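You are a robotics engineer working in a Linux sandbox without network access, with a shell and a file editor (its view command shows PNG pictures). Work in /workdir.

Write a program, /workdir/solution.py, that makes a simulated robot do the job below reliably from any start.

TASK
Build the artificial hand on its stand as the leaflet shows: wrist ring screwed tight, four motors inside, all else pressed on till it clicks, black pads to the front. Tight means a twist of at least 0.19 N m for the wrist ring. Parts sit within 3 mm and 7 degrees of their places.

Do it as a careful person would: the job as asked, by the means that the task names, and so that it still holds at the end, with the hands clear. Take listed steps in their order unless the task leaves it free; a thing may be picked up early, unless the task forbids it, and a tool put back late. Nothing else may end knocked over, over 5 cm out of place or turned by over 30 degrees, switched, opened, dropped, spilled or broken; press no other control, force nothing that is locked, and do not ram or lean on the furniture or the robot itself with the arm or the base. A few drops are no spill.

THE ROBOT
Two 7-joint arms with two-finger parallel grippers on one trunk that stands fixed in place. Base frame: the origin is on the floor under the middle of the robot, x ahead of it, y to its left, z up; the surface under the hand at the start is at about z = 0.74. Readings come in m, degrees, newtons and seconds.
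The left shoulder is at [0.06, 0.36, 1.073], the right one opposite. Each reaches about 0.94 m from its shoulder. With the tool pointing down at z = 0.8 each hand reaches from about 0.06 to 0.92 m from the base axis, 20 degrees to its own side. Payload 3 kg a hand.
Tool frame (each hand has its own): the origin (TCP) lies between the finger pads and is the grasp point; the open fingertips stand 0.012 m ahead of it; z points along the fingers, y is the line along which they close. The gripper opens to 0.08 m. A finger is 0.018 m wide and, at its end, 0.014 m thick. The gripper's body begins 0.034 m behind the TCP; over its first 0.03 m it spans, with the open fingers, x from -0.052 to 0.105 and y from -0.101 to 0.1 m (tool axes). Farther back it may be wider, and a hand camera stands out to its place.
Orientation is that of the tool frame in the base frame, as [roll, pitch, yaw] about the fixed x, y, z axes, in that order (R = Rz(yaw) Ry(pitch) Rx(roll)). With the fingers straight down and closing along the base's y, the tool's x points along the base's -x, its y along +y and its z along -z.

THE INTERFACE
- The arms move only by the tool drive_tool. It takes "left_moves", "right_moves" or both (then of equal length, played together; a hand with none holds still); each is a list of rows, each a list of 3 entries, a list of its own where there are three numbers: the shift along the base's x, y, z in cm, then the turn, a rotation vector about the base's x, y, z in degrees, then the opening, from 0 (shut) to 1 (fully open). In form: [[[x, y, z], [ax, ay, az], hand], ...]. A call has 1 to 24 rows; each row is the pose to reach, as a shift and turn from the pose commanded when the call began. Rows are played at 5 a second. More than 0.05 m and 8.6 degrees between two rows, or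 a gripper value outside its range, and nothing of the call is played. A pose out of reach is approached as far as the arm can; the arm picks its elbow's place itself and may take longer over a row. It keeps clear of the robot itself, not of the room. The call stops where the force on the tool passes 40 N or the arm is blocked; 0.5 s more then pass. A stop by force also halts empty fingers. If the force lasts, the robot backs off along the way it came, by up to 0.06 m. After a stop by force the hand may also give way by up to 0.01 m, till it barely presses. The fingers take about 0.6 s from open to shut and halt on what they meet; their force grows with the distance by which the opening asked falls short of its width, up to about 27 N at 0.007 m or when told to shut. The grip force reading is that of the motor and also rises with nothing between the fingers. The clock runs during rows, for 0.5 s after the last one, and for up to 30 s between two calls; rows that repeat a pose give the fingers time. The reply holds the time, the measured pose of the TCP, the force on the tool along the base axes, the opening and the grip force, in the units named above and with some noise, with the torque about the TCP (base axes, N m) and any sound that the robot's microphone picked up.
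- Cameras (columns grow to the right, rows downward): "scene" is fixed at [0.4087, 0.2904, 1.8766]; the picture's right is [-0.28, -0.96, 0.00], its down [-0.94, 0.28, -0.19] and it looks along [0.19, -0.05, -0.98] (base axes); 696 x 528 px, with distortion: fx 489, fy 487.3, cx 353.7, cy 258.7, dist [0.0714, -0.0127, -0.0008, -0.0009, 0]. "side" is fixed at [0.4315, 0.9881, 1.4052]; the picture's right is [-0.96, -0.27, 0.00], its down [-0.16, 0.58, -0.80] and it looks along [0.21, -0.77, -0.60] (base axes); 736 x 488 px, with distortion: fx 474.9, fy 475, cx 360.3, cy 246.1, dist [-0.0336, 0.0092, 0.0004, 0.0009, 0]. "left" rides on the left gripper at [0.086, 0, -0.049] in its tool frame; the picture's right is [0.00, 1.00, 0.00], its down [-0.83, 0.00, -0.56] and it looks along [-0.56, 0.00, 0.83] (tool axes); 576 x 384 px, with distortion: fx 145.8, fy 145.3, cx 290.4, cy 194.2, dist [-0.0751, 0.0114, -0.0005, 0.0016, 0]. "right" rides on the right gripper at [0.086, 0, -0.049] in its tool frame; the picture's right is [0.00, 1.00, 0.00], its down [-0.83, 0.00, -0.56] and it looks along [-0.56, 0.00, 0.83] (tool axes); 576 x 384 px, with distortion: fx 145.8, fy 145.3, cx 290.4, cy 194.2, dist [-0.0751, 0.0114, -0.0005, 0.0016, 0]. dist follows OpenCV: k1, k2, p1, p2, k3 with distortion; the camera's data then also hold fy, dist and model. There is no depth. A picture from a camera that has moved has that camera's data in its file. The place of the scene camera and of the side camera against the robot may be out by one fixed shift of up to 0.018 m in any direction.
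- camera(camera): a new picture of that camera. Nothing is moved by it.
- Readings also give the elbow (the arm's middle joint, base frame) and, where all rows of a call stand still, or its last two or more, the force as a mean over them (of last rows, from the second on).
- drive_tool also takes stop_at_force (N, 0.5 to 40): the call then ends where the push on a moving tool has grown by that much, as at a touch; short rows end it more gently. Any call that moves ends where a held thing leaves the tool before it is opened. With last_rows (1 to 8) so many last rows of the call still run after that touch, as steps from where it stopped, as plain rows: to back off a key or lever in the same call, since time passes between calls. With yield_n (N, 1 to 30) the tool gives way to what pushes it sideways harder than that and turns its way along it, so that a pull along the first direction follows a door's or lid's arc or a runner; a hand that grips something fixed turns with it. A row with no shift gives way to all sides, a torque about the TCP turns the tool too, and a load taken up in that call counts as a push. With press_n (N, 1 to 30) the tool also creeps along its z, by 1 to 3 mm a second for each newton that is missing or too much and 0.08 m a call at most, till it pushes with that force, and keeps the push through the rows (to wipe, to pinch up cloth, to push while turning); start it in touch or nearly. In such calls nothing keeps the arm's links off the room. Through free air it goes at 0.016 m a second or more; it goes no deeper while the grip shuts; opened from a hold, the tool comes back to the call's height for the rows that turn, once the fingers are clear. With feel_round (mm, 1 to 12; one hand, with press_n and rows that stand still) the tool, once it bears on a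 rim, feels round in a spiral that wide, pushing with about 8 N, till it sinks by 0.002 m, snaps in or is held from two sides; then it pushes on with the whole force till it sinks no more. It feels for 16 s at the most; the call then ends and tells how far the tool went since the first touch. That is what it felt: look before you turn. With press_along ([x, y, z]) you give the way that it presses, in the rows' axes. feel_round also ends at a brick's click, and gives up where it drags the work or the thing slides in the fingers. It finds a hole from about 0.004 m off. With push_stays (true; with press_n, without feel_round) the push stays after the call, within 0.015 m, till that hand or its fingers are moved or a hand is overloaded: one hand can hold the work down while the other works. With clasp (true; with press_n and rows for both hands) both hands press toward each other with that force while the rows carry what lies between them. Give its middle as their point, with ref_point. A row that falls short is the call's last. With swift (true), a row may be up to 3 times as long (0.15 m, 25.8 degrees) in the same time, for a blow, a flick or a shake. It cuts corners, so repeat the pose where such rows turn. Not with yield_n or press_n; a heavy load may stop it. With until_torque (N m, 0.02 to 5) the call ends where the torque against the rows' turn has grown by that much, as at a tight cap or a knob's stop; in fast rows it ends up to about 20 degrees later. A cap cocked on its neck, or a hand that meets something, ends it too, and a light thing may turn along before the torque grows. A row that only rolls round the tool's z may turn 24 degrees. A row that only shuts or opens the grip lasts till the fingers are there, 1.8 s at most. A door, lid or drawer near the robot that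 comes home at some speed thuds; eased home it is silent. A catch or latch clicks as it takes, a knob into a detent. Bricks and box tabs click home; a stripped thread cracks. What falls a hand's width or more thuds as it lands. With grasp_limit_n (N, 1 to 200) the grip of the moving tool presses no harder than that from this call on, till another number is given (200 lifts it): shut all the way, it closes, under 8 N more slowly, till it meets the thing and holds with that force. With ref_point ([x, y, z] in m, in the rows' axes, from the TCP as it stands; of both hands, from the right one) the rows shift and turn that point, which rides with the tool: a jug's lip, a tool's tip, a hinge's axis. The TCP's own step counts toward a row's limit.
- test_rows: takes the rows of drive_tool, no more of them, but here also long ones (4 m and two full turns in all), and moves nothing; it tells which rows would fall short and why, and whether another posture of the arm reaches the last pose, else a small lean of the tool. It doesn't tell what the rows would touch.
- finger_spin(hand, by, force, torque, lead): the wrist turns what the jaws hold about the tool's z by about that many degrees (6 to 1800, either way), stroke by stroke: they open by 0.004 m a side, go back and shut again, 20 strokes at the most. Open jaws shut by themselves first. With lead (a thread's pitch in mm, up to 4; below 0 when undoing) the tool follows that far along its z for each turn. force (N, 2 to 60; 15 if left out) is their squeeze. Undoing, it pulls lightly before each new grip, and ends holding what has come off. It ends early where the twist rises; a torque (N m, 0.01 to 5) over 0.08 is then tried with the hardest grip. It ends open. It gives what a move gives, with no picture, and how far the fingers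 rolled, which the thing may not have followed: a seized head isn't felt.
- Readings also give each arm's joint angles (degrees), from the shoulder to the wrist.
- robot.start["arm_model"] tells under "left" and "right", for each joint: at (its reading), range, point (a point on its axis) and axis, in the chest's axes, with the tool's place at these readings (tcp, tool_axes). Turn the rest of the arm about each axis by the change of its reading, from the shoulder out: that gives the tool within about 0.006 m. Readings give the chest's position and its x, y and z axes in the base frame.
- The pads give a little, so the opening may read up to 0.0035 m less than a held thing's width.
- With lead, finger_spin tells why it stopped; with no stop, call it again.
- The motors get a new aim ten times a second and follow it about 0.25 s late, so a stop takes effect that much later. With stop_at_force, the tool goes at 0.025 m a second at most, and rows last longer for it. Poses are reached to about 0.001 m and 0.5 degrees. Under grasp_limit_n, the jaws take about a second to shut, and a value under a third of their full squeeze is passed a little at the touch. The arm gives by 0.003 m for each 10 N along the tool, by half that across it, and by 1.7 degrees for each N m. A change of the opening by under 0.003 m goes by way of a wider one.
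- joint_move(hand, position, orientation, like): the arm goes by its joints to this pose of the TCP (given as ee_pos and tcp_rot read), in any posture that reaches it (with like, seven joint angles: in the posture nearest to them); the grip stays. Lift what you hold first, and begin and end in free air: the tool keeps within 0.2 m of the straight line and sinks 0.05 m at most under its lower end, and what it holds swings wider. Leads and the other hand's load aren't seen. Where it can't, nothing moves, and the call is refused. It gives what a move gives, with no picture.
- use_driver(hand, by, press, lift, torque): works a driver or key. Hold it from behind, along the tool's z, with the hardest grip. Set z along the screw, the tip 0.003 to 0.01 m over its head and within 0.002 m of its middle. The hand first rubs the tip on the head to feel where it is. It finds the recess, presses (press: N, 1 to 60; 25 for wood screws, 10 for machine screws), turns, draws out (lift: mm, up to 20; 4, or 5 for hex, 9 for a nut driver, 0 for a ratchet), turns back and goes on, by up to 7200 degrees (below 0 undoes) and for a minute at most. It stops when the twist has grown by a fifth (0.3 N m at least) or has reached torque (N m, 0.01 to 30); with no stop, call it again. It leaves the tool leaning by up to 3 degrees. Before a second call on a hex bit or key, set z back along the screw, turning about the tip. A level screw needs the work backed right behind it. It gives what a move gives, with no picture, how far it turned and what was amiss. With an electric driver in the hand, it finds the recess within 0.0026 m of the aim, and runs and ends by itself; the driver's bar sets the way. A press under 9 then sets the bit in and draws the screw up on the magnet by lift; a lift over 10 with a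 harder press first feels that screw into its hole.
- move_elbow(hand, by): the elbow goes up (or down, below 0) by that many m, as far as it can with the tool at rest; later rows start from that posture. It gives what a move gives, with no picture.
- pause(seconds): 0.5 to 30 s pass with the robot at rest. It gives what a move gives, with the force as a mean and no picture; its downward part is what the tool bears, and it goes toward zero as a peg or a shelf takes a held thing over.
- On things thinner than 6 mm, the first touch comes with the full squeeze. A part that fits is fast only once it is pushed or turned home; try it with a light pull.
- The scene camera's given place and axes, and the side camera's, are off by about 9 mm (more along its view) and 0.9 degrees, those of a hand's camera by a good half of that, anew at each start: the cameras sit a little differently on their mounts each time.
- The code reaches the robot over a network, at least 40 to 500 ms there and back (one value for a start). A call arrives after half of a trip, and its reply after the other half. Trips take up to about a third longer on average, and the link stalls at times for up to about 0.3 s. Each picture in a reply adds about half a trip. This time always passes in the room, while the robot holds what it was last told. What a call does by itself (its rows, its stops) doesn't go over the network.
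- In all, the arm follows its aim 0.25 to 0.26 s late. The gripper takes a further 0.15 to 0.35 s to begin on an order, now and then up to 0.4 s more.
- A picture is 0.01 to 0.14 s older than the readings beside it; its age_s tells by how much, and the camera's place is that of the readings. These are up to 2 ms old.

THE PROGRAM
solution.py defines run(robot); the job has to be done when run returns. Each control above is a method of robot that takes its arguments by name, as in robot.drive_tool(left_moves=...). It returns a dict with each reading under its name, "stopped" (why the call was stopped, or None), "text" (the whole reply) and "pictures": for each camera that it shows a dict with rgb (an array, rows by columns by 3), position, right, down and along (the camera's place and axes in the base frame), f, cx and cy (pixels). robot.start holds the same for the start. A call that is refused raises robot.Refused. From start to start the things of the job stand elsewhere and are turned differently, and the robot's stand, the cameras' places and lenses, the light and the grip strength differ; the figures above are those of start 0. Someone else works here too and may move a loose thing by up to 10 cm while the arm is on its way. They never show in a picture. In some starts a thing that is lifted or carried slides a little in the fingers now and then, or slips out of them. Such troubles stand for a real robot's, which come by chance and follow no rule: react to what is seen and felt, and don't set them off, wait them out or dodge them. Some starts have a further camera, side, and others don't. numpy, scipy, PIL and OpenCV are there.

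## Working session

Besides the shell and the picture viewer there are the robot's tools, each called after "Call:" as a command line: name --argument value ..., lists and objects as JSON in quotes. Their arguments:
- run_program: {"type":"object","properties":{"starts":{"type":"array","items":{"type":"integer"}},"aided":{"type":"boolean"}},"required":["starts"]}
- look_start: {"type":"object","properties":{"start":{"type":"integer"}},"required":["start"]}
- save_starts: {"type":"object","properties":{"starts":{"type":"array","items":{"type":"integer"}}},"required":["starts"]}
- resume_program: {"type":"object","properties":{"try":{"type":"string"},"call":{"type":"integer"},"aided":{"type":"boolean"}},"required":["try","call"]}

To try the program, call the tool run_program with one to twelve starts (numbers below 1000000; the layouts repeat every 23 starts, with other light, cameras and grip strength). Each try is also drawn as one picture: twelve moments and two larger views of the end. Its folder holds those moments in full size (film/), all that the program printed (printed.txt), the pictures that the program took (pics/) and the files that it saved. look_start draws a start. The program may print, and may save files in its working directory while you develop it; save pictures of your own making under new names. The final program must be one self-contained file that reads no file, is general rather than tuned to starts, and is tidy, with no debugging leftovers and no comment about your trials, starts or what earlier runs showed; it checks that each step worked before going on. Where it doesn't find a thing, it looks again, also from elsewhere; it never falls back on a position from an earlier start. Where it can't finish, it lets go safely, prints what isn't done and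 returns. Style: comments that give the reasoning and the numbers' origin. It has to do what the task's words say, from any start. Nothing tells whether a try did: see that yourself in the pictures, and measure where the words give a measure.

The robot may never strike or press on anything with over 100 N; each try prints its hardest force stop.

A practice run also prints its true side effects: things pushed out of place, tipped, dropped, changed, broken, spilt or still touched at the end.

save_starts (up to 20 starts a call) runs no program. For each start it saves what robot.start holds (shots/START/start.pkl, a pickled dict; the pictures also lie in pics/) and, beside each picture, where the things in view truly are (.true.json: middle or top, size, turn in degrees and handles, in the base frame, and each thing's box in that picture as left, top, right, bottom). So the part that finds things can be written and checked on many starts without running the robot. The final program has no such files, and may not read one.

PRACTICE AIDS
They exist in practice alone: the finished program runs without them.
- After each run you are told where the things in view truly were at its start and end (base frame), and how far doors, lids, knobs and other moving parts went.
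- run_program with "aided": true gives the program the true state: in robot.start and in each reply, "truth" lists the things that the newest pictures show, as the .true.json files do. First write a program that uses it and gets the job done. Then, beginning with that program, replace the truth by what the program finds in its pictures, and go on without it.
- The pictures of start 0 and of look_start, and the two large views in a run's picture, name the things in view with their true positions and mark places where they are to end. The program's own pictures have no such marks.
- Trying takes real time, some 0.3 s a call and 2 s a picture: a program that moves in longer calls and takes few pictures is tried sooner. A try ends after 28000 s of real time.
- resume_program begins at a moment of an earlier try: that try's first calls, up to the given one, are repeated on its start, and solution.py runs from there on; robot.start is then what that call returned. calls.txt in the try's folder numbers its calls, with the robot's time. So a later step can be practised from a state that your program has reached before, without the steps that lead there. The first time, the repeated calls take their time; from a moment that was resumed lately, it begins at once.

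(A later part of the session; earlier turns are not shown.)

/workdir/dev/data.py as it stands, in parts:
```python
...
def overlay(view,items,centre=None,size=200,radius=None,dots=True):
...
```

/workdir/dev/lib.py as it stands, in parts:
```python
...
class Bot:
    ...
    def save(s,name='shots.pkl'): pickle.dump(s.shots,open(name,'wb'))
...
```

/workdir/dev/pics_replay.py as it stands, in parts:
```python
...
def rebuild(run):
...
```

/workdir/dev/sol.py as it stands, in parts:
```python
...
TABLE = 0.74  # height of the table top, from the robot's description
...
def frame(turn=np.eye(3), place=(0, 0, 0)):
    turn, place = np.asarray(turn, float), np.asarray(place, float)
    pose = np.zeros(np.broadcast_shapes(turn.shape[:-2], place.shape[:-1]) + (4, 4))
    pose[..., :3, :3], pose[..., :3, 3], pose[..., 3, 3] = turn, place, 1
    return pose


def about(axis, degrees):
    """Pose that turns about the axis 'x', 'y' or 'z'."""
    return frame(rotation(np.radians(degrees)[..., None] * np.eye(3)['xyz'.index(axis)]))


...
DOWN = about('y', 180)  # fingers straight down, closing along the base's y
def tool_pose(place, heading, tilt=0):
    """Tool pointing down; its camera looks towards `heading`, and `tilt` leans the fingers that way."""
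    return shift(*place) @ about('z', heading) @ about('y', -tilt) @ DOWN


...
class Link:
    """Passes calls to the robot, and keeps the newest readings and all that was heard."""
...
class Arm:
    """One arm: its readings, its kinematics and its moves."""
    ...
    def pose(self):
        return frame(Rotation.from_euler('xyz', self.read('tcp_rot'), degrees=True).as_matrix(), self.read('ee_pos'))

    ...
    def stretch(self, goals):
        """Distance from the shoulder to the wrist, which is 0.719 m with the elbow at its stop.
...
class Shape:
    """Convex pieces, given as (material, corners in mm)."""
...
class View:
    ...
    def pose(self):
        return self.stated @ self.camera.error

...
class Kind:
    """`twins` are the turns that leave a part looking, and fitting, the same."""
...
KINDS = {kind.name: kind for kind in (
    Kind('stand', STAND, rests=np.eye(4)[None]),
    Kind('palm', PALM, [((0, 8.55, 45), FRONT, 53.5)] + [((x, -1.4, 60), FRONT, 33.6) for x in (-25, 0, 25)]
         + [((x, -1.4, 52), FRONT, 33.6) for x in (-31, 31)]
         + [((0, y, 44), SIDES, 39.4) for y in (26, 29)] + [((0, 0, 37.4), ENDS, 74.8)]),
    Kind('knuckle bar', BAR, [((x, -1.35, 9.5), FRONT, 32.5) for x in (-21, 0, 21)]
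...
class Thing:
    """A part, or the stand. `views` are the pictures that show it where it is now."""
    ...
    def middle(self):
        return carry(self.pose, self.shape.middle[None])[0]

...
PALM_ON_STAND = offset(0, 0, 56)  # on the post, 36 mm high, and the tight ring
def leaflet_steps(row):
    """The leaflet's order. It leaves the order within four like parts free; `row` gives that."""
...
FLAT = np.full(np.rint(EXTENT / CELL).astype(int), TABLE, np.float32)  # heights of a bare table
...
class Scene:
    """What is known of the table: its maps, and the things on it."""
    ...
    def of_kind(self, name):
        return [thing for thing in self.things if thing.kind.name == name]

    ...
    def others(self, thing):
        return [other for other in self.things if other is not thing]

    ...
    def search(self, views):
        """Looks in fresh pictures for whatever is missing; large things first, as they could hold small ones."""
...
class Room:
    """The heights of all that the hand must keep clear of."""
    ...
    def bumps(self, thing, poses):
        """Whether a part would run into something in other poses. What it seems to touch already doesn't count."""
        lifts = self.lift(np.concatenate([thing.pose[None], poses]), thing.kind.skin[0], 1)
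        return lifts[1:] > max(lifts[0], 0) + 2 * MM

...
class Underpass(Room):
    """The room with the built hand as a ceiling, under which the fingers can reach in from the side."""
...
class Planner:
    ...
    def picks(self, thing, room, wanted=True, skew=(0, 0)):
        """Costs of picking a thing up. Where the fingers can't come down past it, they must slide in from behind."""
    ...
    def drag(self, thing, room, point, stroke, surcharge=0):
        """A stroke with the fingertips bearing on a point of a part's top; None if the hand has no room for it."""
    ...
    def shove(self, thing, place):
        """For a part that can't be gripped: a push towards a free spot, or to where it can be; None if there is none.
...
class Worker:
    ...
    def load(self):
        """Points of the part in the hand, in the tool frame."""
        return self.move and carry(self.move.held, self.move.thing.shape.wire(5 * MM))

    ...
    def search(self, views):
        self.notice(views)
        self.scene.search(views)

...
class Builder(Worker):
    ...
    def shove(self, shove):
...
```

```bash
cd /workdir; d=$(ls -d runs/* | tail -1); echo $d; tail -60 $d/printed.txt; ls src; cat src/80*.py | head -330
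```

```text
runs/054_start129
battery: the battery slipped out
battery: no way to grip it was found
battery: no way to grip it was found
battery: no way to grip it was found
battery: no way to grip it was found
battery: no way to grip it was found
battery: no way to grip it was found
battery: no way to grip it was found
battery: no way to grip it was found
battery: no way to grip it was found
battery: no way to grip it was found
battery: no way to grip it was found
Giving up: Trouble('the battery could not be fitted')
Not done: battery, thumb link, thumb tip, finger link, finger link, finger link, finger link, fingertip, fingertip, fingertip, fingertip
00_head.py
10_geometry.py
20_arm.py
30_shapes.py
40_views.py
45_kinds.py
50_finding.py
55_scene.py
60_planning.py
70_job.pycat: 'src/80*.py': No such file or directory
```

```bash
cd /workdir; head -c 28000 src/70_job.py
```

```text
# ------------------------------------------------------------------------------------------
# Looking and moving
# ------------------------------------------------------------------------------------------

# Tool poses (x, y, heading, tilt) from which the hand cameras see every place within reach from
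# several sides: a near row and a far row looking away from the robot, and a row looking back.
SURVEY = {
    'right': [(0.60, -0.31, -20, 0), (0.60, -0.13, 20, 0), (0.60, 0.05, -20, 0), (0.70, 0.02, -85, -10),
              (0.74, -0.13, -25, 5), (0.74, -0.31, 25, 5),
              (0.76, -0.31, 100, -10), (0.79, -0.26, 160, -20), (0.79, -0.06, 190, -20)],
    'left': [(0.60, 0.62, 20, 0), (0.60, 0.44, -20, 0), (0.60, 0.26, 20, 0), (0.60, 0.10, -20, 0), (0.72, 0.03, 60, -5),
             (0.74, 0.13, 10, 5), (0.74, 0.28, -25, 5), (0.74, 0.44, 25, 5), (0.74, 0.62, -25, 5), (0.76, 0.62, -130, -15),
             (0.79, 0.44, -175, -20), (0.79, 0.26, -160, -20), (0.79, 0.08, -190, -20), (0.77, 0.22, -90, -5)]}
SURVEY_HEIGHT = TABLE + 0.135  # the fingertips pass 48 mm over the tallest part
TOUCH = 3  # N; the force reading is noisy by about half a newton


class Worker:
    """Moves the arms about, one at a time, and keeps the scene up to date."""

    def __init__(self, robot):
        self.link = Link(robot)
        self.arms = [Arm(self.link, side) for side in ('left', 'right')]
        self.cameras = {arm: Camera(arm) for arm in self.arms}
        self.scene = Scene()
        self.planner = Planner(self.scene, self.arms)
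        self.out = list(self.arms)  # the arms that aren't parked
        self.move = None  # the move whose part is in the hand
        self.lost = []  # where parts were last known to be before they went missing
        self.disputed = []  # poses of parts that the last look before the grip has spoken against
        self.aim = None  # the arm and the tool pose that are to blame if something goes wrong now

    def check(self, reply=None):
        """Raises Trouble if the part is no longer in the hand, or if a call was cut short."""
        move = self.move
        if move and move.arm.width < max(move.width - 6 * MM, move.width / 2):
            if move.arm.width > 3 * MM and move.arm.stay(3) and move.arm.width > 3 * MM:  # the fingers take 0.6 s to shut
                move.width, move.held, move.dangling = move.arm.width, shift(0, 0, 0.015) @ move.held, True
                raise Trouble(f'the {move.thing.kind.name} has slid down, and hangs by a thinner piece')
            # The slip is felt most of a second late, in which the hand goes on by up to 0.12 m.
            way = (move.arm.pose - move.thing.pose)[:2, 3]
            self.lost.append(np.r_[move.arm.pose[:2, 3] - unit(way) * min(np.linalg.norm(way), 0.12), TABLE + 0.02])
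            self.scene.suspected += [Thing(move.thing.kind, raised(move.goal, height)) for height in (0, 0.008, 0.018)]
            self.move = self.aim = None
            raise Trouble(f'the {move.thing.kind.name} slipped out')
        if reply and reply['stopped']:
            raise Trouble(reply['stopped'])

    def travel(self, arm, tool, hover, opening=0):
        """Brings a hand to `hover` above a tool pose."""
        goal = raised(tool, hover)
        for other in list(self.out):
            if other is not arm or arm.wound and not self.move:
                self.park(other)
        self.out, self.planner.working = [arm], arm
        # After a long way the arm may be 2 mm off. Where that is too much it stops higher up, and feels its way down.
        points = np.vstack([BODY, finger_points(arm.width), self.load()] if self.move else [BODY, finger_points(opening)])
        spare = max(self.planner.room().lift(goal, points, 5) + 3 * MM, 0)
        above = raised(goal, spare)
        self.follow(arm, above, opening, 2, hover + spare)
        if spare:
            self.check(arm.play(np.concatenate([[above], blend(above, goal, step=0.005)]), stop_at_force=TOUCH + 1))
        if distance(arm.pose, goal) > 10 * MM or angle_between(arm.pose, goal) > 4:
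            raise Trouble(f'the {arm.side} arm fell short')

    def load(self):
        """Points of the part in the hand, in the tool frame."""
        return self.move and carry(self.move.held, self.move.thing.shape.wire(5 * MM))

    def follow(self, arm, goal, opening, settle=0, drop=0):
        up, onward = self.planner.airspace().route(arm, goal, opening, self.load(), drop)
        if len(up) and opening != arm.opening:  # the fingers may still be among the parts
            self.check(arm.play(up[:-1]))
            up = up[:0]
        arm.opening = opening
        reply = arm.play(np.concatenate([up, onward]), settle)
        self.check()
        if reply['stopped']:
            self.scene.suspected.append(Thing(UNKNOWN, shift(*arm.pose[:3, 3])))
            raise Trouble(reply['stopped'])

    def park(self, arm):
        """High over the table's near corner, out of the other arm's way. Joints that are wound up are unwound."""
        goal = tool_pose((0.58, np.sign(arm.shoulder[1]) * 0.52, TABLE + 0.32), 0, -20)
        try:
            self.follow(arm, goal, arm.opening)
        except Trouble as trouble:  # a move by joints doesn't see the room, so it must start from high up and near by
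            print(f'Taking the {arm.side} arm back another way: {trouble}')
            for place in (np.r_[arm.pose[:2, 3], goal[2, 3]], np.r_[goal[0, 3], arm.pose[1, 3], goal[2, 3]]):
                self.check(arm.go(frame(arm.pose[:3, :3], place), 0.025))
            if arm.pose[2, 3] < goal[2, 3] - 0.05:
                raise
        if arm.wound or distance(arm.pose, goal) > 0.02 or abs(arm.joints[2]) > np.radians(15):
            self.check(self.link.call(
                'joint_move', hand=arm.side, like=np.degrees(arm.solve(goal[None])[0][0]).tolist(), position=goal[:3, 3].tolist(),
                orientation=Rotation.from_matrix(goal[:3, :3]).as_euler('xyz', degrees=True).tolist()))
        self.out.remove(arm)

    def pictures(self, viewpoints):
        views = []
        for arm, tool in viewpoints:
            try:
                self.travel(arm, raised(tool, self.planner.airspace().shortfall(tool)), 0, WIDEST)
                views.append(self.cameras[arm].shoot())
            except Trouble as trouble:
                print(f'A picture is left out: {trouble}')
        return views

    def survey(self, aside=0):
        return self.pictures((arm, tool_pose((x, y + aside, SURVEY_HEIGHT), *turn))
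                             for arm in self.arms[::-1] for x, y, *turn in SURVEY[arm.side])

    def look_at(self, point, count, back=0.1, height=0.08):
        return self.pictures(self.planner.viewpoints(point, count, back, height))

    def notice(self, views):
        self.lost += [thing.middle for thing in self.scene.drop_moved(views)]

    def take_stock(self):
        """Finds the stand and all the parts, and takes a closer look at the stand."""
        cameras = list(self.cameras.values())
        for aside in (0, 0.04, -0.04):
            try:
                views = self.survey(aside)
                self.scene.take_stock(cameras, views)
            except Trouble as trouble:
                print(f'Looking again: {trouble}')
            if self.scene.of_kind('stand'):
                break
        else:
            raise Trouble('the stand was not found')
        self.notice(views)
        stand, = self.scene.of_kind('stand')
        close = self.look_at(stand.middle, 4, 0.14, 0.07)
        stand.views += close
        self.scene.face_stand(stand)
        self.scene.calibrate(cameras)
        self.notice(close)
        self.scene.search(close)  # from low down, what stands on its plate shows against the table
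        self.find_lost()
        self.find_missing()
        return stand

    def find_lost(self):
        """Looks for missing parts near where they were lost."""
        while self.lost:
            spot = self.lost.pop()
            looks = [(spot, 4, 0.1, 0.13), (spot, 4, 0.2, 0.13)]
            for palm in self.scene.of_kind('palm'):
                if palm.built and np.linalg.norm((spot - palm.middle)[:2]) < 0.16:
                    # The part may lie on top of the hand, or on the stand's plate, which only shows from low down.
                    x, y, top = *palm.pose[:2, 3], max(thing.top for thing in self.scene.things if thing.built)
                    looks = [looks[0], (np.array([x, y, top]), 4, 0.13, 0.1), looks[1], (np.array([x, y, TABLE + 0.02]), 5, 0.15, 0.03)]
            for look in looks:
                if self.scene.missing():
                    self.search(self.look_at(*look))
        self.inspect()

    def find_missing(self):
        """Looks for them everywhere."""
        for aside in (0.04, -0.04):
            if self.scene.missing():
                self.search(self.survey(aside))
        self.find_lost()

    def search(self, views):
        self.notice(views)
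        self.scene.search(views)

    def inspect(self):
        """Whatever could be taken for something else, or be turned another way, is found anew from close by."""
        count = 0
        while len(doubtful := [thing for thing in self.scene.loose if thing.doubtful]) > count:
            count = len(doubtful)
            doubtful.sort(key=lambda thing: thing.middle[1])
            views = [view for thing in doubtful for view in self.look_at(thing.middle, 3, 0.09, 0.06)]
            self.scene.things = [thing for thing in self.scene.things if thing not in doubtful]
            self.scene.search(views + list({id(view): view for thing in doubtful for view in thing.views}.values()))
        for thing in self.scene.things:
            thing.doubtful = False


# ------------------------------------------------------------------------------------------
# Handling the parts
# ------------------------------------------------------------------------------------------

STRAIGHT_DOWN = [0, 0, -1]


class Builder(Worker):
    def pick(self, move):
        """Takes the part up, unless a close look shows it so far off that the move must be planned anew."""
        arm, thing, planned, skewed = move.arm, move.thing, move.pick, any(move.skew)
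        entry = self.planner.entry(thing, planned, move.pick_opening)
        hover = max(thing.top + 0.024 - (planned @ entry)[2, 3], 0.025)  # the fingertips' corners reach 15 mm past the TCP
        self.aim = arm, planned
        self.travel(arm, planned @ entry, hover, move.pick_opening)
        if not thing.built:
            self.confirm(thing, self.cameras[arm].shoot())
        if distance(planned, move.pick) > 3 * MM or angle_between(planned, move.pick) > 6:
            return False
        arm.go(raised(move.pick @ entry, hover - 0.008))
        if not arm.go(move.pick @ entry, 0.005, stop_at_force=TOUCH + 1)['stopped'] and entry is BACK:
            arm.go(move.pick, 0.005, stop_at_force=TOUCH + 1)
        gripped = arm.pose[2, 3] < move.pick[2, 3] + 3 * MM
        x, _, z = (inverse(arm.pose) @ move.pick)[:3, 3]  # the arm's own error; along y the fingers centre the part
        if gripped:
            arm.set_fingers(0)
            if skewed:  # the part swings into line once its foot is off the table
                arm.go(raised(arm.pose, 8 * MM), 0.004)
            gripped = abs(arm.width - move.width) < (6 if skewed else 4) * MM
            if skewed and not gripped:
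                arm.go(move.pick, 0.004, stop_at_force=TOUCH)
        if not gripped:
            arm.set_fingers(move.pick_opening)
            self.withdraw(arm, entry, hover)
            self.lose(thing)
            raise Trouble(f'the fingers did not close on the {thing.kind.name} as meant')
        move.held = move.gripped = shift(x, 0, z) @ move.held
        self.scene.things.remove(thing)
        self.move = move
        if not move.attached:
            self.check(arm.go(raised(arm.pose, 0.026), 0.013))  # clear of a rack's pegs
            self.regard_held()
        return True

    def withdraw(self, arm, entry, rise):
        if entry is BACK:
            arm.go(arm.pose @ BACK, 0.015)
        arm.go(raised(arm.pose, rise), 0.015)

    def shove(self, shove):
        arm, thing = shove.arm, shove.thing
        entry, hover = shift(*shove.out) @ shove.start, max(thing.top + 0.03 - shove.start[2, 3], 0.03)
        self.aim = arm, shove.start
        self.travel(arm, entry, hover, shove.opening)
        arm.go(raised(entry, -4 * MM * shove.dragging), 0.004, stop_at_force=TOUCH)
        down = arm.pose[2, 3] < entry[2, 3] + 3 * MM
        if down and shove.dragging:
            arm.go(raised(shove.end, (arm.pose - shove.start)[2, 3]), 0.002, press_n=2, press_along=STRAIGHT_DOWN)
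        elif down and shove.out.any() and arm.go(shove.start, 0.004, stop_at_force=TOUCH)['stopped']:
            arm.go(entry, 0.01)
        elif down:
            arm.go(shove.end, 0.004, stop_at_force=TOUCH + 1)  # the parts weigh little: more means that it is stuck
            arm.go(shift(*0.008 * unit((shove.start - shove.end)[:3, 3])) @ arm.pose)
            arm.go(shift(*shove.out) @ arm.pose, 0.01)
        arm.go(raised(arm.pose, hover), 0.02)
        self.planner.failures.append(self.aim)
        self.lose(thing)

    def lose(self, thing):
        if thing in self.scene.things:
            self.scene.things.remove(thing)
            self.lost.append(thing.middle)

    def confirm(self, thing, view):
        """Checks in a close picture that a part is still where it was and faces that way, and corrects its pose."""
        item, = self.scene.evidence([view], thing)
        if item.gain(thing.kind, thing.pose[None])[1, 0] < 20:  # pixels; a neighbour hides it, so the fingers must tell
            return
        steps = itertools.product(*[np.arange(-12, 13, 3) * MM] * 2, [0], [0], [0], np.radians([-15, 0, 15]))
        poses = np.array([moved_about(thing.pose, thing.middle, np.array(step)) for step in steps])
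        poses = [thing.pose, *poses[np.argsort(-item.gain(thing.kind, poses, 2)[0])[:5]]]
        # One picture may wrongly favour a look-alike. So a pose that has twice been found anew, from several sides, stands.
        if sum(distance(pose, thing.pose) < 6 * MM and angle_between(pose, thing.pose) < 15 for pose in self.disputed) < 2:
            poses += look_alikes(thing, thing.kind)
        pose, support = refit(item, thing.kind, poses, self.scene.others(thing), reaches=(4, 3, 2, 2),
                              spread=(3, 3, 0, 0, 0, 6))
        before, thing.pose = thing.pose, min(pose @ thing.kind.twins, key=lambda twin: angle_between(twin, thing.pose))
        self.notice([view])
        mistaken = any(other.built and overlap(thing, other) for other in self.scene.of_kind(thing.kind.name))
        if support < 0.25 or mistaken or angle_between(before, thing.pose) > 45 or thing not in self.scene.things:
            self.disputed.append(before)
            self.lose(thing)
            raise Trouble(f'the {thing.kind.name} is not where it was')

    def regard_held(self):
        """Finds how far the part has slid between the pads.

        One picture can't tell a slide down from one sideways, so it is taken to have followed its weight.
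        """
        move = self.move
        item, = self.scene.evidence([self.cameras[move.arm].shoot()])
        self.check()
        tool = item.view.tool
        most = 8 * MM - carry(move.gripped, move.thing.shape.corners)[:, 2].min()  # farther, and it would have left the pads
        slides = np.array([0, -6, -3, 3, 6, 9, 12, 15, 18]) * MM
        slides = slides[slides <= max(most, 0), None] * unit(tool[2, :3] * [-1, 0, -1])
        pose, _ = refit(item, move.thing.kind, tool @ frame(place=slides) @ move.gripped, self.scene.things,
                        axes=tool[:3, :3], spread=(0.3, 0.5, 0.7, 0.3, 0.3, 0.3), reaches=(3, 2, 2))
        move.thing.pose, move.held = pose, inverse(tool) @ pose

    def has_room(self, move):
        """Whether the hand can still bring the part to its goal as it holds it now."""
        room = self.planner.room()
        costs, openings = room.rate(move.put[None], np.array([move.width]), np.array([move.span]))
        return np.isfinite(costs + room.reach_costs(move.arm, move.put[None]))[0]

    def let_go(self, rise):
        """Opens, rises clear and enters the part in the scene at its goal."""
        move, self.move = self.move, None
        move.thing.pose, move.thing.views = move.goal, []
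        self.scene.things.append(move.thing)
        move.arm.set_fingers(move.put_opening)
        self.withdraw(move.arm, self.planner.entry(move.thing, move.put, move.put_opening), rise)

    def set_down(self):
        move = self.move
        arm = move.arm
        self.planner.shunned.append(move.goal[:3, 3])
        self.travel(arm, move.put, 0.025)
        if not move.dangling:
            self.regard_held()
            self.check(arm.go(raised(move.put, 0.012)))
        arm.go(raised(move.put, -0.02 if move.dangling else -6 * MM), 0.003, stop_at_force=TOUCH - 1)
        self.check()
        arm.go(raised(arm.pose, max(arm.push - 1, 0) * 0.3 * MM))  # the arm gives 0.3 mm for each newton
        self.let_go(max(move.thing.shape.radius, 0.03))
        self.planner.shunned.pop()
        move.thing.cleared = move.cost < NO_WAY_ON
        if lay_flat(move.thing.kind, move.goal)[1] > 1 or any(move.skew) or move.dangling:  # it may have dropped anyhow
            self.lose(move.thing)

    def lower_onto(self, step):
        """Brings the part over its place and down till it touches. Returns the tool's pose once it is home."""
        move = self.move
        arm, planned = move.arm, move.goal @ inverse(move.gripped)
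        self.aim = arm, planned
        self.travel(arm, move.put, step.depth + 0.011)
        self.regard_held()
        if (distance(move.put, planned) > 3 * MM or angle_between(move.put, planned) > 4) and not self.has_room(move):
            raise Trouble(f'the {step.kind.name} has shifted too far in the fingers')
        home = move.put
        for height in (step.depth + 0.004, -1 * MM):  # the second leg starts with the arm's error taken out
            arm.go(raised(home, height), 0.004, stop_at_force=TOUCH)
            self.check()
        return home

    def press(self, force, **options):
        self.move.arm.stay(4, press_n=force, press_along=STRAIGHT_DOWN, **options)
        self.check()

    def back_off(self, step, home):
        arm = self.move.arm
        self.check(arm.go(raised(arm.pose, home[2, 3] + step.depth + 0.008 - arm.pose[2, 3]), 0.008))

    def press_on(self, step):
        """Puts the part in the hand into its place; all but the motors click in there, at about 8 N."""
        def clicked():
            return latches and 'snap' in self.link.sounds[heard:]

        arm, latches, heard = self.move.arm, step.kind.latches, len(self.link.sounds)
        for _ in range(2):
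            home = self.lower_onto(step)
            touched = (arm.pose - home)[2, 3]
            if not clicked() and touched > 4 * MM:
                self.press(5, feel_round=4)
            if not clicked() and 5 * MM < (arm.pose - home)[2, 3] < touched - 3 * MM:
                # Feeling round has tipped it between the pads, and it has gone in aslant. Back over the place it stands straight.
                self.check(arm.go(raised(home, (arm.pose - home)[2, 3]), 0.001))
                self.press(5)
            seated = arm.pose[2, 3] < home[2, 3] + 5 * MM and np.linalg.norm((arm.pose - home)[:2, 3]) < 6 * MM
            for force in (10, 16, 22) if latches else (4,):
                if seated and not clicked():
                    self.press(force)
            if clicked() or seated and not latches and abs(arm.pose[2, 3] - home[2, 3]) < 4 * MM:
                self.let_go(0.03)
                if clicked() and self.link.sounds[-1] == 'pop':
                    raise Trouble(f'the {step.kind.name} has come loose again')
                return
            self.back_off(step, home)
        raise Trouble(f'the {step.kind.name} did not go home')

    def screw_on(self, step):
        """Sets the ring on the thread, which begins 15 mm above its place, and spins it tight."""
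        move = self.move
        arm = move.arm
        home, stop = move.put if move.attached else self.lower_onto(step), None
        for options in ({}, {'feel_round': 3}):
            if arm.pose[2, 3] > home[2, 3] + 10 * MM:
                self.press(4, **options)
        if arm.pose[2, 3] < home[2, 3] + 17 * MM:
            stop = self.spin(1, 0.3)  # a good margin over the 0.19 N m that is asked for
            if 'twist' in stop and self.ring_gap() < 2.5 * MM:
                move.put_opening = 0.07
                return self.let_go(0.05)
            self.spin(-1, 0.6)  # it is cocked, or beside the thread: off with it
            arm.set_fingers(0)
        self.back_off(step, home)
        if stop == '':  # it looks the same both ways up, but upside down it turns on and on
            self.put_aside(move.goal)
            move.thing.pose = move.thing.pose @ shift(*2 * RING.middle) @ about('x', 180)
        raise Trouble('the wrist ring did not screw home')

    def spin(self, way, torque):
        """Turns the ring along its thread of 2 mm pitch. Returns why it stopped."""
        for _ in range(3):  # a call makes three turns, and the thread takes three or four
            stop = self.link.call('finger_spin', hand=self.move.arm.side, by=way * 1500, lead=way * 2, torque=torque, force=15)['stopped']
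            if stop:
                return stop
        return ''

    def ring_gap(self):
        """How far above its place a picture shows the ring."""
        move = self.move
        item, = self.scene.evidence([self.cameras[move.arm].shoot()])
        poses = np.array([raised(move.goal, height * MM) for height in range(0, 16, 3)])
        return (refit(item, move.thing.kind, poses, [], spread=(0.3, 0.3, 2, 0.3, 0.3, 0))[0] - move.goal)[2, 3]

    def put_aside(self, place):
        """After trouble: sets the part in the hand down on a free spot."""
        move = self.move
        picks = np.full((len(self.arms), 1, len(move.thing.kind.grips.costs)), np.inf)
        picks[self.arms.index(move.arm), 0, move.grip] = 0
        move.thing.pose = move.arm.pose @ move.held
        other = self.planner.staging(move.thing, place, self.scene.things, picks=(picks, np.zeros(picks.shape[1:])))
        if other is None:
            raise Trouble(f'there is no place to set the {move.thing.kind.name} down')
        move.goal, move.put_opening, move.cost = other.goal, other.put_opening, other.cost
        self.set_down()


class Job(Builder):
    def __init__(self, robot):
        super().__init__(robot)
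        self.steps, self.done = leaflet_steps(range(4)), 0
        self.origin = None  # the palm's frame on the stand
        self.shoves = 0  # made in this step

    def run(self):
        stand = self.take_stock()
        self.origin, self.scene.handled = stand.pose @ PALM_ON_STAND, True
        # Far fingers first: the hand leans towards its shoulder, over the places that are still free.
        shoulder = min((arm.shoulder for arm in self.arms), key=lambda point: np.linalg.norm(point - stand.middle))
        self.steps = leaflet_steps(range(4)[::-1 if (stand.middle - shoulder) @ stand.pose[:3, 0] > 0 else 1])
        while self.done < len(self.steps):
            self.carry_out(self.steps[self.done])
            self.done += 1
            self.make_fast()

    def loosened(self):
        """How many of the built parts have been heard to come loose again."""
        sounds = self.link.sounds
        return sum(step.kind.latches for step in self.steps[:self.done]) - sounds.count('snap') + sounds.count('pop')

    def make_fast(self):
        """A pop tells that a part has come loose, but not which. So those that can still be gripped are pressed again,
        each with all that it stands on, and the nearest first. One that has fallen off is fitted anew.
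        """
        hands, self.link.hands_at_pop = self.link.hands_at_pop, None
        suspects = [step for step in self.steps[:self.done] if step.kind.latches and hands is not None]
        for step in sorted(suspects, key=lambda step: np.linalg.norm(hands - step.thing.middle, axis=1).min()):
            move = self.loosened() > 0 and not self.move and self.planner.direct(step.thing, step.thing.pose)
            try:
                if move and self.pick(move):
                    print(f'After a pop, the {step.kind.name} is pressed again')
                    for force in (10, 16):
                        if self.loosened() > 0:
                            self.press(force)
                    self.let_go(0.03)
            except Trouble as trouble:
                print(f'{step.kind.name}: {trouble}')
            if step.thing not in self.scene.things:
                step.thing.built = False
                self.done -= 1
                self.steps.remove(step)
                self.steps.insert(self.done, step)

    def carry_out(self, step):
        """Works at a step till it is done. After trouble it clears the hand, looks again and plans anew."""
        place, troubles, searches = self.origin @ step.place, 0, 0
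        self.planner.failures, self.scene.suspected, self.shoves = [], [], 0
        for _ in range(60):
            self.aim = None
            try:
                if self.move:
                    self.put_aside(place)
                self.find_lost()
                if not self.candidates(step) and searches < 2:
                    searches += 1
                    self.find_missing()
                    if not self.candidates(step):  # it may have dropped onto its place; the look before the grip will tell
                        self.scene.things.append(Thing(step.kind, raised(place, 2 * MM)))
                move, final = self.next_move(step, place)
                if isinstance(move, Shove):
                    self.shoves += 1
                    self.shove(move)
                elif self.pick(move):
                    if final:
                        (self.screw_on if step.kind.name == 'wrist ring' else self.press_on)(step)
                        step.thing, move.thing.built = move.thing, True
                        return
                    self.set_down()
            except Trouble as trouble:
                print(f'{step.kind.name}: {trouble}')
                self.planner.failures += [self.aim] * bool(self.aim)
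                troubles += 1
                if troubles == 12:
                    break
        raise Trouble(f'the {step.kind.name} could not be fitted')

    def candidates(self, step):
        return [thing for thing in self.scene.loose if thing.kind is step.kind]

    def outlook(self, thing):
        """A part's place, and the things that will stand about when its turn comes; of like parts, the last one's."""
        if thing.kind is self.steps[self.done].kind:
            return self.origin @ self.steps[self.done].place, self.scene.others(thing)
        last = max(k for k, step in enumerate(self.steps) if step.kind is thing.kind)
        coming = [Thing(step.kind, self.origin @ step.place, built=True) for step in self.steps[self.done:last]]
        return self.origin @ self.steps[last].place, coming + [other for other in self.scene.things if other not in self.scene.loose]

    def in_the_way(self, thing):
        """Whether a part must be moved now: the spinning fingers would hit it, or the built hand will shut it in."""
        if self.done == 0:
            points = carry(inverse(self.origin) @ thing.pose, thing.kind.skin[0])
            if ((np.linalg.norm(points[:, :2], axis=1) < 0.062) & (points[:, 2] > -0.03)).any():
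                return True
        if not thing.cleared:
            picks = self.planner.picks(thing, Room(self.scene.floor, self.outlook(thing)[1]))[0]
            thing.cleared = (pic
```

```bash
cd /workdir; tail -c +28001 src/70_job.py; sed -n 1,120p src/20_arm.py
```

```text
ks.min(1) + thing.kind.grips.costs).min() < 5
        return not thing.cleared

    def next_move(self, step, place):
        """The move to make next, and whether it ends in the step's place."""
        for thing in sorted(self.scene.loose, key=lambda thing: -thing.top):
            if thing.kind is not step.kind and self.in_the_way(thing):
                move = self.staging(thing) or self.unblocking([thing]) or self.skewed_staging(thing) or self.shoving(thing)
                if move:
                    return move, False
                thing.cleared = True
        things = self.candidates(step)
        things = [thing for thing in things if thing.foot > TABLE + 0.03] or things  # one that lies on the hand is in the way
        if not things:
            raise Trouble('none is to be found')
        direct = cheapest(self.planner.direct(thing, place) for thing in things)
        if direct:  # one that has failed twice, or is more awkward than two easy moves, goes by way of another spot
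            tries = sum(arm is direct.arm and distance(tool, direct.pick) < 0.03 for arm, tool in self.planner.failures)
            limit = NO_WAY_ON if tries > 1 else direct.cost - 1
            move = limit > 6 and cheapest(map(self.staging, things), limit)
            return (move, False) if move else (direct, True)
        move = (cheapest(map(self.staging, things), NO_WAY_ON) or self.unblocking(things, place)
                or cheapest(map(self.skewed_staging, things), NO_WAY_ON) or cheapest(map(self.shoving, things)))
        if move is None:
            for thing in things:  # it may have been seen wrongly
                self.lose(thing)
            raise Trouble('no way to grip it was found')
        return move, False

    def shoving(self, thing):
        return self.planner.roll(thing) or self.planner.shove(thing, self.outlook(thing)[0]) if self.shoves < 8 else None

    def staging(self, thing, avoided=()):
        return self.planner.staging(thing, *self.outlook(thing), avoided)

    def skewed_staging(self, thing, avoided=()):
        return self.planner.skewed_staging(thing, *self.outlook(thing), avoided)

    def unblocking(self, things, place=None):
        """A move of a neighbour that keeps the hand from some like parts, or from their place."""
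        def freedom(*gone):
            """Of the two, fetching and fitting, how many are possible once some neighbours are gone."""
            fetched = any(np.isfinite(self.planner.picks(thing, self.planner.room(thing, *gone))[0].min()) for thing in things)
            fitted = place is None or np.isfinite(self.planner.fits(things[0].kind, place, self.planner.room(*things, *gone))[0].min())
            return int(fetched) + int(fitted)

        def gap(other):
            return min(np.linalg.norm((other.middle - point)[:2]) for point in points)

        points = [thing.middle for thing in things] + ([] if place is None else [place[:3, 3]])
        near = [other for other in self.scene.loose if other not in things and gap(other) < NEIGHBOURHOOD]
        if freedom(*near) > freedom():
            for other in sorted(near, key=lambda other: (-freedom(other), gap(other))):
                move = self.staging(other, points) or self.skewed_staging(other, points)
                if move:
                    return move
        return None

    def finish(self):
        """Puts down whatever is still in the hand, and takes both hands away."""
        try:
            if self.move:
                self.put_aside(self.origin)
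        except Trouble as trouble:
            print(f'Letting go where the part is: {trouble}')
        try:
            if self.move:
                arm = self.move.arm
                arm.go(raised(arm.pose, TABLE + 0.015 - arm.pose[2, 3]), 0.005, stop_at_force=TOUCH)
                self.let_go(0.05)
            for arm in list(self.out):
                self.park(arm)
        except Trouble as trouble:
            print(f'The hands could not be taken away: {trouble}')


def run(robot):
    job = Job(robot)
    try:
        job.run()
    except Exception as trouble:  # whatever it was, the hands must still let go and clear the table
        print(f'Giving up: {trouble!r}')
    job.finish()
    left = [step.kind.name for step in job.steps[job.done:]]
    print('Not done: ' + ', '.join(left) if left else 'Every part is fitted.')
    if job.loosened() > 0:
        print('A part was heard to come loose, and has not clicked in again.')
# ------------------------------------------------------------------------------------------
# The arms
# ------------------------------------------------------------------------------------------

WIDEST = 0.08  # opening of the gripper


class Trouble(Exception):
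    """A step didn't go as meant. The job looks again and tries once more."""


class Link:
    """Passes calls to the robot, and keeps the newest readings and all that was heard."""

    def __init__(self, robot):
        self.robot = robot
        self.readings = robot.start
        self.sounds = []  # a part snaps as it clicks in, and pops as it comes loose
        self.hands_at_pop = None

    def call(self, name, **arguments):
        try:
            reply = getattr(self.robot, name)(**arguments)
        except self.robot.Refused as refusal:
            raise Trouble(f'{name} was refused: {refusal}')
        if 'left_ee_pos' in reply:
            self.readings = reply
        if 'passed its limit' in (reply.get('stopped') or ''):
            print(f'At {reply["time"]} s: {reply["stopped"]}')
        sounds = re.findall('snap|pop', reply.get('heard') or '')
        if 'pop' in sounds:
            self.hands_at_pop = np.array([self.readings['left_ee_pos'], self.readings['right_ee_pos']])
        self.sounds += sounds
        return reply


def flipped(joints):
    """Whether the forearm has rolled over, with the hand bent the other way; then the wrist's joints soon run out."""
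    return np.abs(joints[..., 4]) > np.radians(np.where(joints[..., 5] < 0, 90, 125))


class Arm:
    """One arm: its readings, its kinematics and its moves."""

    def __init__(self, link, side):
        self.link, self.side = link, side
        start = link.robot.start
        model = start['arm_model'][side]
        chest = frame(square_up(np.array(start['chest axes']).T), start['chest position'])
        self.zero = np.radians(model['at'])
        self.limits = np.radians(model['range'])
        self.points = carry(chest, np.array(model['point']))
        self.axes = unit(np.array(model['axis']) @ chest[:3, :3].T)
        self.tool = chest @ frame(square_up(np.array(model['tool_axes']).T), model['tcp'])
        self.shoulder = self.points[0]
        self.opening = WIDEST  # what the fingers were last told

    def read(self, name):
        return self.link.readings[f'{self.side}_{name}']

    @property
    def pose(self):
        return frame(Rotation.from_euler('xyz', self.read('tcp_rot'), degrees=True).as_matrix(), self.read('ee_pos'))

    @property
    def joints(self):
        return np.radians(self.read('joint angles'))

    @property
    def width(self):
        return self.read('width')

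    @property
    def push(self):
        """The force with which the hand bears down."""
        return self.link.readings.get(f'{self.side}_mean force', self.read('ft_force'))[2]

    @property
    def wound(self):
        """Whether the shoulder or the wrist has flipped, the elbow has drifted aside, or another joint is at its end."""
        return (flipped(self.joints) or (np.abs(self.joints[[0, 2]]) > np.radians([95, 38])).any()
                or np.delete(np.abs(self.limits - self.joints[:, None]), 3, 0).min() < np.radians(2))

    def chain(self, joints):
        """For each row of joint angles: the tool's pose, and a point and the axis of every joint."""
        pose, points, axes = frame(place=np.zeros((len(joints), 3))), [], []
        for i in range(7):
            points.append(carry(pose, self.points[i:i + 1])[:, 0])
            axes.append(pose[:, :3, :3] @ self.axes[i])
            turn = rotation((joints[:, i] - self.zero[i])[:, None] * self.axes[i])
            pose = pose @ frame(turn, self.points[i] - turn @ self.points[i])
        return pose @ self.tool, np.stack(points, 1), np.stack(axes, 1)

    def stretch(self, goals):
        """Distance from the shoulder to the wrist, which is 0.719 m with the elbow at its stop.

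        By the arm model the wrist lies 0.207 m behind the TCP and 0.088 m off the tool's axis.
        """
        span = goals[..., :3, 3] - 0.207 * goals[..., :3, 2] - self.shoulder
        along = (span * goals[..., :3, 2]).sum(-1)
        return np.hypot(along, np.sqrt(np.maximum((span ** 2).sum(-1) - along ** 2, 0)) - 0.088)

    def correction(self, joints, goals, free=np.ones(7)):
        """The least change of the free joints that leads towards tool poses, and how far off these are.

        A turn counts as the way that it makes on a lever of 0.3 m.
        """
        pose, points, axes = self.chain(joints)
        turn = rotation_vector(goals[:, :3, :3] @ np.swapaxes(pose[:, :3, :3], 1, 2))
        error = np.concatenate([(goals - pose)[:, :3, 3], 0.3 * turn], 1)
        rates = np.concatenate([np.cross(axes, pose[:, None, :3, 3] - points), 0.3 * axes], 2) * free[:, None]
        step = (rates @ np.linalg.solve(np.swapaxes(rates, 1, 2) @ rates + 1e-4 * np.eye(6), error[..., None]))[..., 0]
        return step / np.maximum(1, np.abs(step).max(1, keepdims=True) / 0.35), np.linalg.norm(error, axis=1)

    def track(self, poses):
        """The joint angles that the arm will take as it goes through tool poses, and how far it will miss each."""
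        joints, passed, misses = self.joints[None], [], []
        for pose in poses:
            for _ in range(8):
                step, miss = self.correction(joints, pose[None])
```

```bash
cd /workdir/dev; cat data.py | head -40; cat > s129b.py <<'EOF'
from pics_replay import *
import sol, sys
cams,V=rebuild('/workdir/runs/054_start129'); S=pickle.load(open('s129.pkl','rb'))
for s,c in cams.items(): c.error=S['err'][s]; c.table_colour=S['col'][s]
sc=Scene(); sc.beyond,sc.top,sc.floor=S['maps']; sc.handled=True
stand=[Thing(KINDS[n],P) for n,P in S['things'] if n=='stand'][0]
sc.things=[Thing(Kind('leaflet',Shape([('any',S['leaf'][0])]),rests=np.eye(4)[None]),S['leaf'][1]),stand]; o=stand.pose@PALM_ON_STAND
for st in leaflet_steps(range(4)):
    if st.kind.name=='battery': place=o@st.place; break
    sc.things.append(Thing(st.kind,o@st.place,built=True))
print([t.kind.name for t in sc.things])
sc.things+=[Thing(KINDS[n],P) for n,P in S['things'] if n in('finger link','fingertip','thumb link','thumb tip')]
def desc(t): return f'mid {(t.middle*1e3).round(0)} down {(-t.pose[2,:3]).round(2)} foot {(t.foot-TABLE)*1e3:.1f} top {(t.top-TABLE)*1e3:.1f}'
ks=(221,230,233,235,238,240,247)
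sc.search([V[k] for k in ks])
for t in sc.of_kind('battery'): print(desc(t), t.pose.round(3))
print(stand.pose.round(3))
pickle.dump(dict(things=[(t.kind.name,t.pose,t.built) for t in sc.things[1:]],place=place),open('s129c.pkl','wb'))
t=sc.of_kind('battery')[0]
rows=[overlay(V[k],[(t.shape,t.pose)]) for k in ks[:6]]
Image.fromarray(np.vstack([np.hstack(rows[:3]),np.hstack(rows[3:])])).save('/workdir/v/o129.png')
EOF
time OMP_NUM_THREADS=1 python s129b.py
```

```text
import sys,glob,pickle; sys.path.insert(0,'/workdir/dev')
import numpy as np, cv2
from sheet import sheet
def log(path):
    out=[]
    with open(path if path.endswith('.pkl') else path+'/log.pkl','rb') as f:
        while True:
            try:
                out.append(pickle.load(f))
                for p in (out[-1][2].get('pictures') or {}).values():
                    if p['rgb'].ndim<3: p['rgb']=cv2.imdecode(p['rgb'],1)
            except (EOFError,pickle.UnpicklingError): return out
import sol, time
from sol import *
np.set_printoptions(precision=4,suppress=True,linewidth=200)
RUNS={int(p.split('start')[-1]):p for p in sorted(glob.glob('/workdir/runs/01[789]_start*'))}
class Replay:
    class Refused(Exception): pass
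    def __init__(s,L): s.L=L; s.start=L[0][2]; s.i=1
    def camera(s,camera): return s.L[s.i][2]
def survey(st):
    L=log(RUNS[st]); R=Replay(L); link=Link(R); arms={s:Arm(link,s) for s in('left','right')}; cams={s:Camera(a) for s,a in arms.items()}; V=[]; truth=None
    for i,(n,k,r) in enumerate(L):
        if 'left_ee_pos' in r: link.readings=r
        if n=='camera' and k['camera'] in cams: R.i=i; V.append(cams[k['camera']].shoot())
        if n=='camera' and k['camera']=='scene': truth=r['truth']
    return link,arms,cams,V,truth
def vec(M): return np.round(np.r_[M[:3,3]*1e3,np.degrees(rotation_vector(M[:3,:3]))],2)
SH={'finger motor':MOTOR,'wrist ring':RING,'hand palm':PALM,'knuckle bar':BAR,'finger link':LINK,'fingertip':TIP,'thumb link':THUMB_LINK}
def calibrated(st):
    link,arms,cams,V,truth=survey(st); c=pickle.load(open('/workdir/dev/cal.pkl','rb'))[st]
    for cam,e in zip(cams.values(),c['err']): cam.error=e
    return link,arms,cams,V,truth,c
def scatter(sets,xr,yr,size=480,tag=''):
    im=np.full((size,size,3),255,np.uint8)
    for x in np.linspace(*xr,8)[1:-1]: u=int((x-xr[0])/(xr[1]-xr[0])*size); im[:,u]=225; cv2.putText(im,'%.2f'%x,(u-14,size-4),0,0.35,(0,0,0),1)
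    for y in np.linspace(*yr,8)[1:-1]: v=int((yr[1]-y)/(yr[1]-yr[0])*size); im[v]=225; cv2.putText(im,'%.2f'%y,(2,v),0,0.35,(0,0,0),1)
    for x,y,c in sets:
        u=((x-xr[0])/(xr[1]-xr[0])*size).astype(int); v=((yr[1]-y)/(yr[1]-yr[0])*size).astype(int); ok=(u>=0)&(v>=0)&(u<size)&(v<size); im[v[ok],u[ok]]=c
    cv2.putText(im,tag,(50,14),0,0.5,(0,0,0),1); return im
['leaflet', 'stand', 'wrist ring', 'palm', 'motor', 'motor', 'motor', 'motor', 'knuckle bar']
mid [835. 119. 753.] down [-0.43 -0.9  -0.02] foot -0.5 top 25.5 [[-0.873  0.414  0.257  0.83 ]
 [ 0.223 -0.129  0.966  0.097]
 [ 0.433  0.901  0.021  0.752]
 [ 0.     0.     0.     1.   ]]
[[ 0.003  1.     0.     0.76 ]
 [-1.     0.003  0.     0.11 ]
 [ 0.    -0.     1.     0.74 ]
 [ 0.     0.     0.     1.   ]]
real	0m10.165s
user	0m9.697s
sys	0m0.312s
```

View /workdir/v/o129.png

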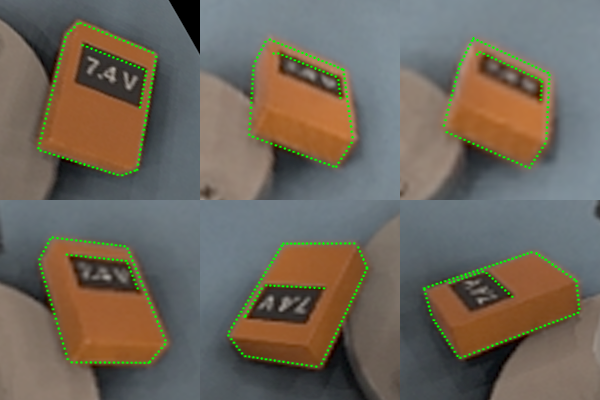

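```bash
cd /workdir/dev; cat > s129d.py <<'EOF'
from data import *
import sol, types, itertools
S=pickle.load(open('s129.pkl','rb')); C=pickle.load(open('s129c.pkl','rb'))
start=pickle.load(open('/workdir/shots/129/start.pkl','rb'))
robot=types.SimpleNamespace(start=start,Refused=Exception); link=Link(robot); arms=[Arm(link,s) for s in('left','right')]
sc=Scene(); sc.beyond,sc.top,sc.floor=S['maps']; sc.handled=True
sc.things=[Thing(Kind('leaflet',Shape([('any',S['leaf'][0])]),rests=np.eye(4)[None]),S['leaf'][1])]
for n,P,b in C['things']:
    t=Thing(KINDS[n],P); t.built=b; sc.things.append(t)
bat,=sc.of_kind('battery'); place=C['place']; pl=Planner(sc,arms)
def show(m):
    if not m: return None
    return dict(arm=m.arm.side,cost=round(m.cost,1),drag=m.dragging,op=m.opening,out=m.out.round(3),start=m.start[:3,3].round(3),way=(m.end-m.start)[:3,3].round(3),z=m.start[:3,2].round(2),y=m.start[:3,1].round(2))
if __name__=='__main__':
    print([ (t.kind.name,t.middle.round(3),round(t.top,3)) for t in sc.things])
    print('shoulders',[a.shoulder for a in arms], 'stretch down',[a.stretch(frame(DOWN[:3,:3],bat.middle)) for a in arms])
    t=time.time(); print('now',show(pl.shove(bat,place)),time.time()-t,flush=True)
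    sol.FINGERTIP_TURNS=np.array([tool_pose((0, 0, 0), heading, tilt) @ about('z', roll) for heading in range(0, 360, 20)
                            for tilt in (0, 20, 32, 45, 55, -25, -45, -58) for roll in ((0, -13, 13,-40,40,-65,65,-90,90) if tilt else (0,))])
    t=time.time(); print('rich',show(pl.shove(bat,place)),time.time()-t,flush=True)
EOF
time OMP_NUM_THREADS=1 python s129d.py
```

```text
[('leaflet', array([1.063, 0.238, 0.89 ]), np.float64(1.04)), ('stand', array([0.76 , 0.11 , 0.777]), np.float64(0.814)), ('wrist ring', array([0.76 , 0.11 , 0.786]), np.float64(0.796)), ('palm', array([0.769, 0.098, 0.833]), np.float64(0.871)), ('motor', array([0.76 , 0.142, 0.866]), np.float64(0.883)), ('motor', array([0.76 , 0.121, 0.866]), np.float64(0.883)), ('motor', array([0.76 , 0.1  , 0.866]), np.float64(0.883)), ('motor', array([0.76 , 0.079, 0.866]), np.float64(0.883)), ('knuckle bar', array([0.759, 0.11 , 0.889]), np.float64(0.908)), ('thumb link', array([0.605, 0.127, 0.762]), np.float64(0.784)), ('thumb tip', array([ 0.711, -0.299,  0.758]), np.float64(0.776)), ('finger link', array([0.635, 0.183, 0.765]), np.float64(0.79)), ('finger link', array([0.664, 0.629, 0.765]), np.float64(0.79)), ('fingertip', array([ 0.554, -0.143,  0.762]), np.float64(0.784)), ('fingertip', array([ 0.803, -0.103,  0.762]), np.float64(0.784)), ('fingertip', array([0.672, 0.061, 0.762]), np.float64(0.784)), ('finger link', array([0.673, 0.131, 0.765]), np.float64(0.79)), ('finger link', array([0.549, 0.298, 0.765]), np.float64(0.79)), ('fingertip', array([ 0.542, -0.044,  0.762]), np.float64(0.784)), ('battery', array([0.835, 0.119, 0.753]), np.float64(0.765))]
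shoulders [array([0.0601, 0.3601, 1.073 ]), array([ 0.0601, -0.3599,  1.073 ])] stretch down [np.float64(0.7328345894506543), np.float64(0.8309655729268219)]
now None 2.9911060333251953
rich {'arm': 'left', 'cost': np.float64(26.0), 'drag': False, 'op': 0, 'out': array([-0.,  0.,  0.]), 'start': array([0.829, 0.174, 0.777]), 'way': array([ 0.007, -0.037,  0.   ]), 'z': array([ 0.12, -0.7 , -0.71]), 'y': array([ 0.83, -0.31,  0.45])} 6.399355411529541
real	0m10.067s
user	0m9.415s
sys	0m0.512s
```

```bash
cd /workdir/dev; cat > s129e.py <<'EOF'
from s129d import *
def turns(hs,tilts,rolls): return np.array([tool_pose((0, 0, 0), heading, tilt) @ about('z', roll) for heading in hs for tilt in tilts for roll in (rolls if tilt else (0,))])
room=pl.room(bat); under=Underpass(sc.floor,sc.others(bat)); itself=Room(FLAT,[bat])
for name,T in (('rich',turns(range(0,360,20),(0,20,32,45,55,-25,-45,-58),(0,-13,13,-40,40,-65,65,-90,90))),('fine',turns(range(0,360,10),(20,32,40,48,55,60,-25,-35,-45,-52,-58),range(-90,91,15)))):
    sol.FINGERTIP_TURNS=T; print(name,len(T))
    for a in range(0,360,20):
        way=about('z',a)[:3,0]; length=0.038
        stages=frame(place=np.linspace(0.2,1,5)[:,None]*length*way)@bat.pose; moved=Thing(bat.kind,stages[-1])
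        b=under.bumps(bat,stages).any()
        if b: print(a,'bumps'); continue
        t=time.time(); d=pl.drag(bat,room,np.r_[bat.middle[:2],bat.top],length*way)
        print(a,'pick',round(pl.picks(moved,room)[0].min(),1),show(d),round(time.time()-t,1),flush=True)
EOF
time OMP_NUM_THREADS=1 python s129e.py; grep -n "def tool_pose" -A10 ../src/10_geometry.py
```

```text
rich 1152
0 pick inf None 0.6
20 pick inf None 0.2
40 pick inf None 0.2
60 pick inf None 0.2
80 pick inf None 0.2
100 pick inf None 0.2
120 bumps
140 bumps
160 bumps
180 bumps
200 bumps
220 bumps
240 bumps
260 pick inf None 0.2
280 pick inf None 0.2
300 pick inf None 0.2
320 pick inf None 0.2
340 pick inf None 0.2
fine 5148
0 pick inf None 0.8
20 pick inf None 0.7
40 pick inf None 0.7
60 pick inf None 1.0
80 pick inf None 0.8
100 pick inf None 0.7
120 bumps
140 bumps
160 bumps
180 bumps
200 bumps
220 bumps
240 bumps
260 pick inf None 0.7
280 pick inf None 0.7
300 pick inf None 0.7
320 pick inf None 0.7
340 pick inf None 0.7
80:def tool_pose(place, heading, tilt=0):
81-    """Tool pointing down; its camera looks towards `heading`, and `tilt` leans the fingers that way."""
82-    return shift(*place) @ about('z', heading) @ about('y', -tilt) @ DOWN
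83-
84-
85-def lean_of(tools):
86-    """Degrees from straight down."""
87-    return np.degrees(np.arccos(np.clip(-tools[..., 2, 2], -1, 1)))
88-
89-
90-def lean_and_heading(pose):
real	0m11.844s
user	0m10.880s
sys	0m0.569s
```

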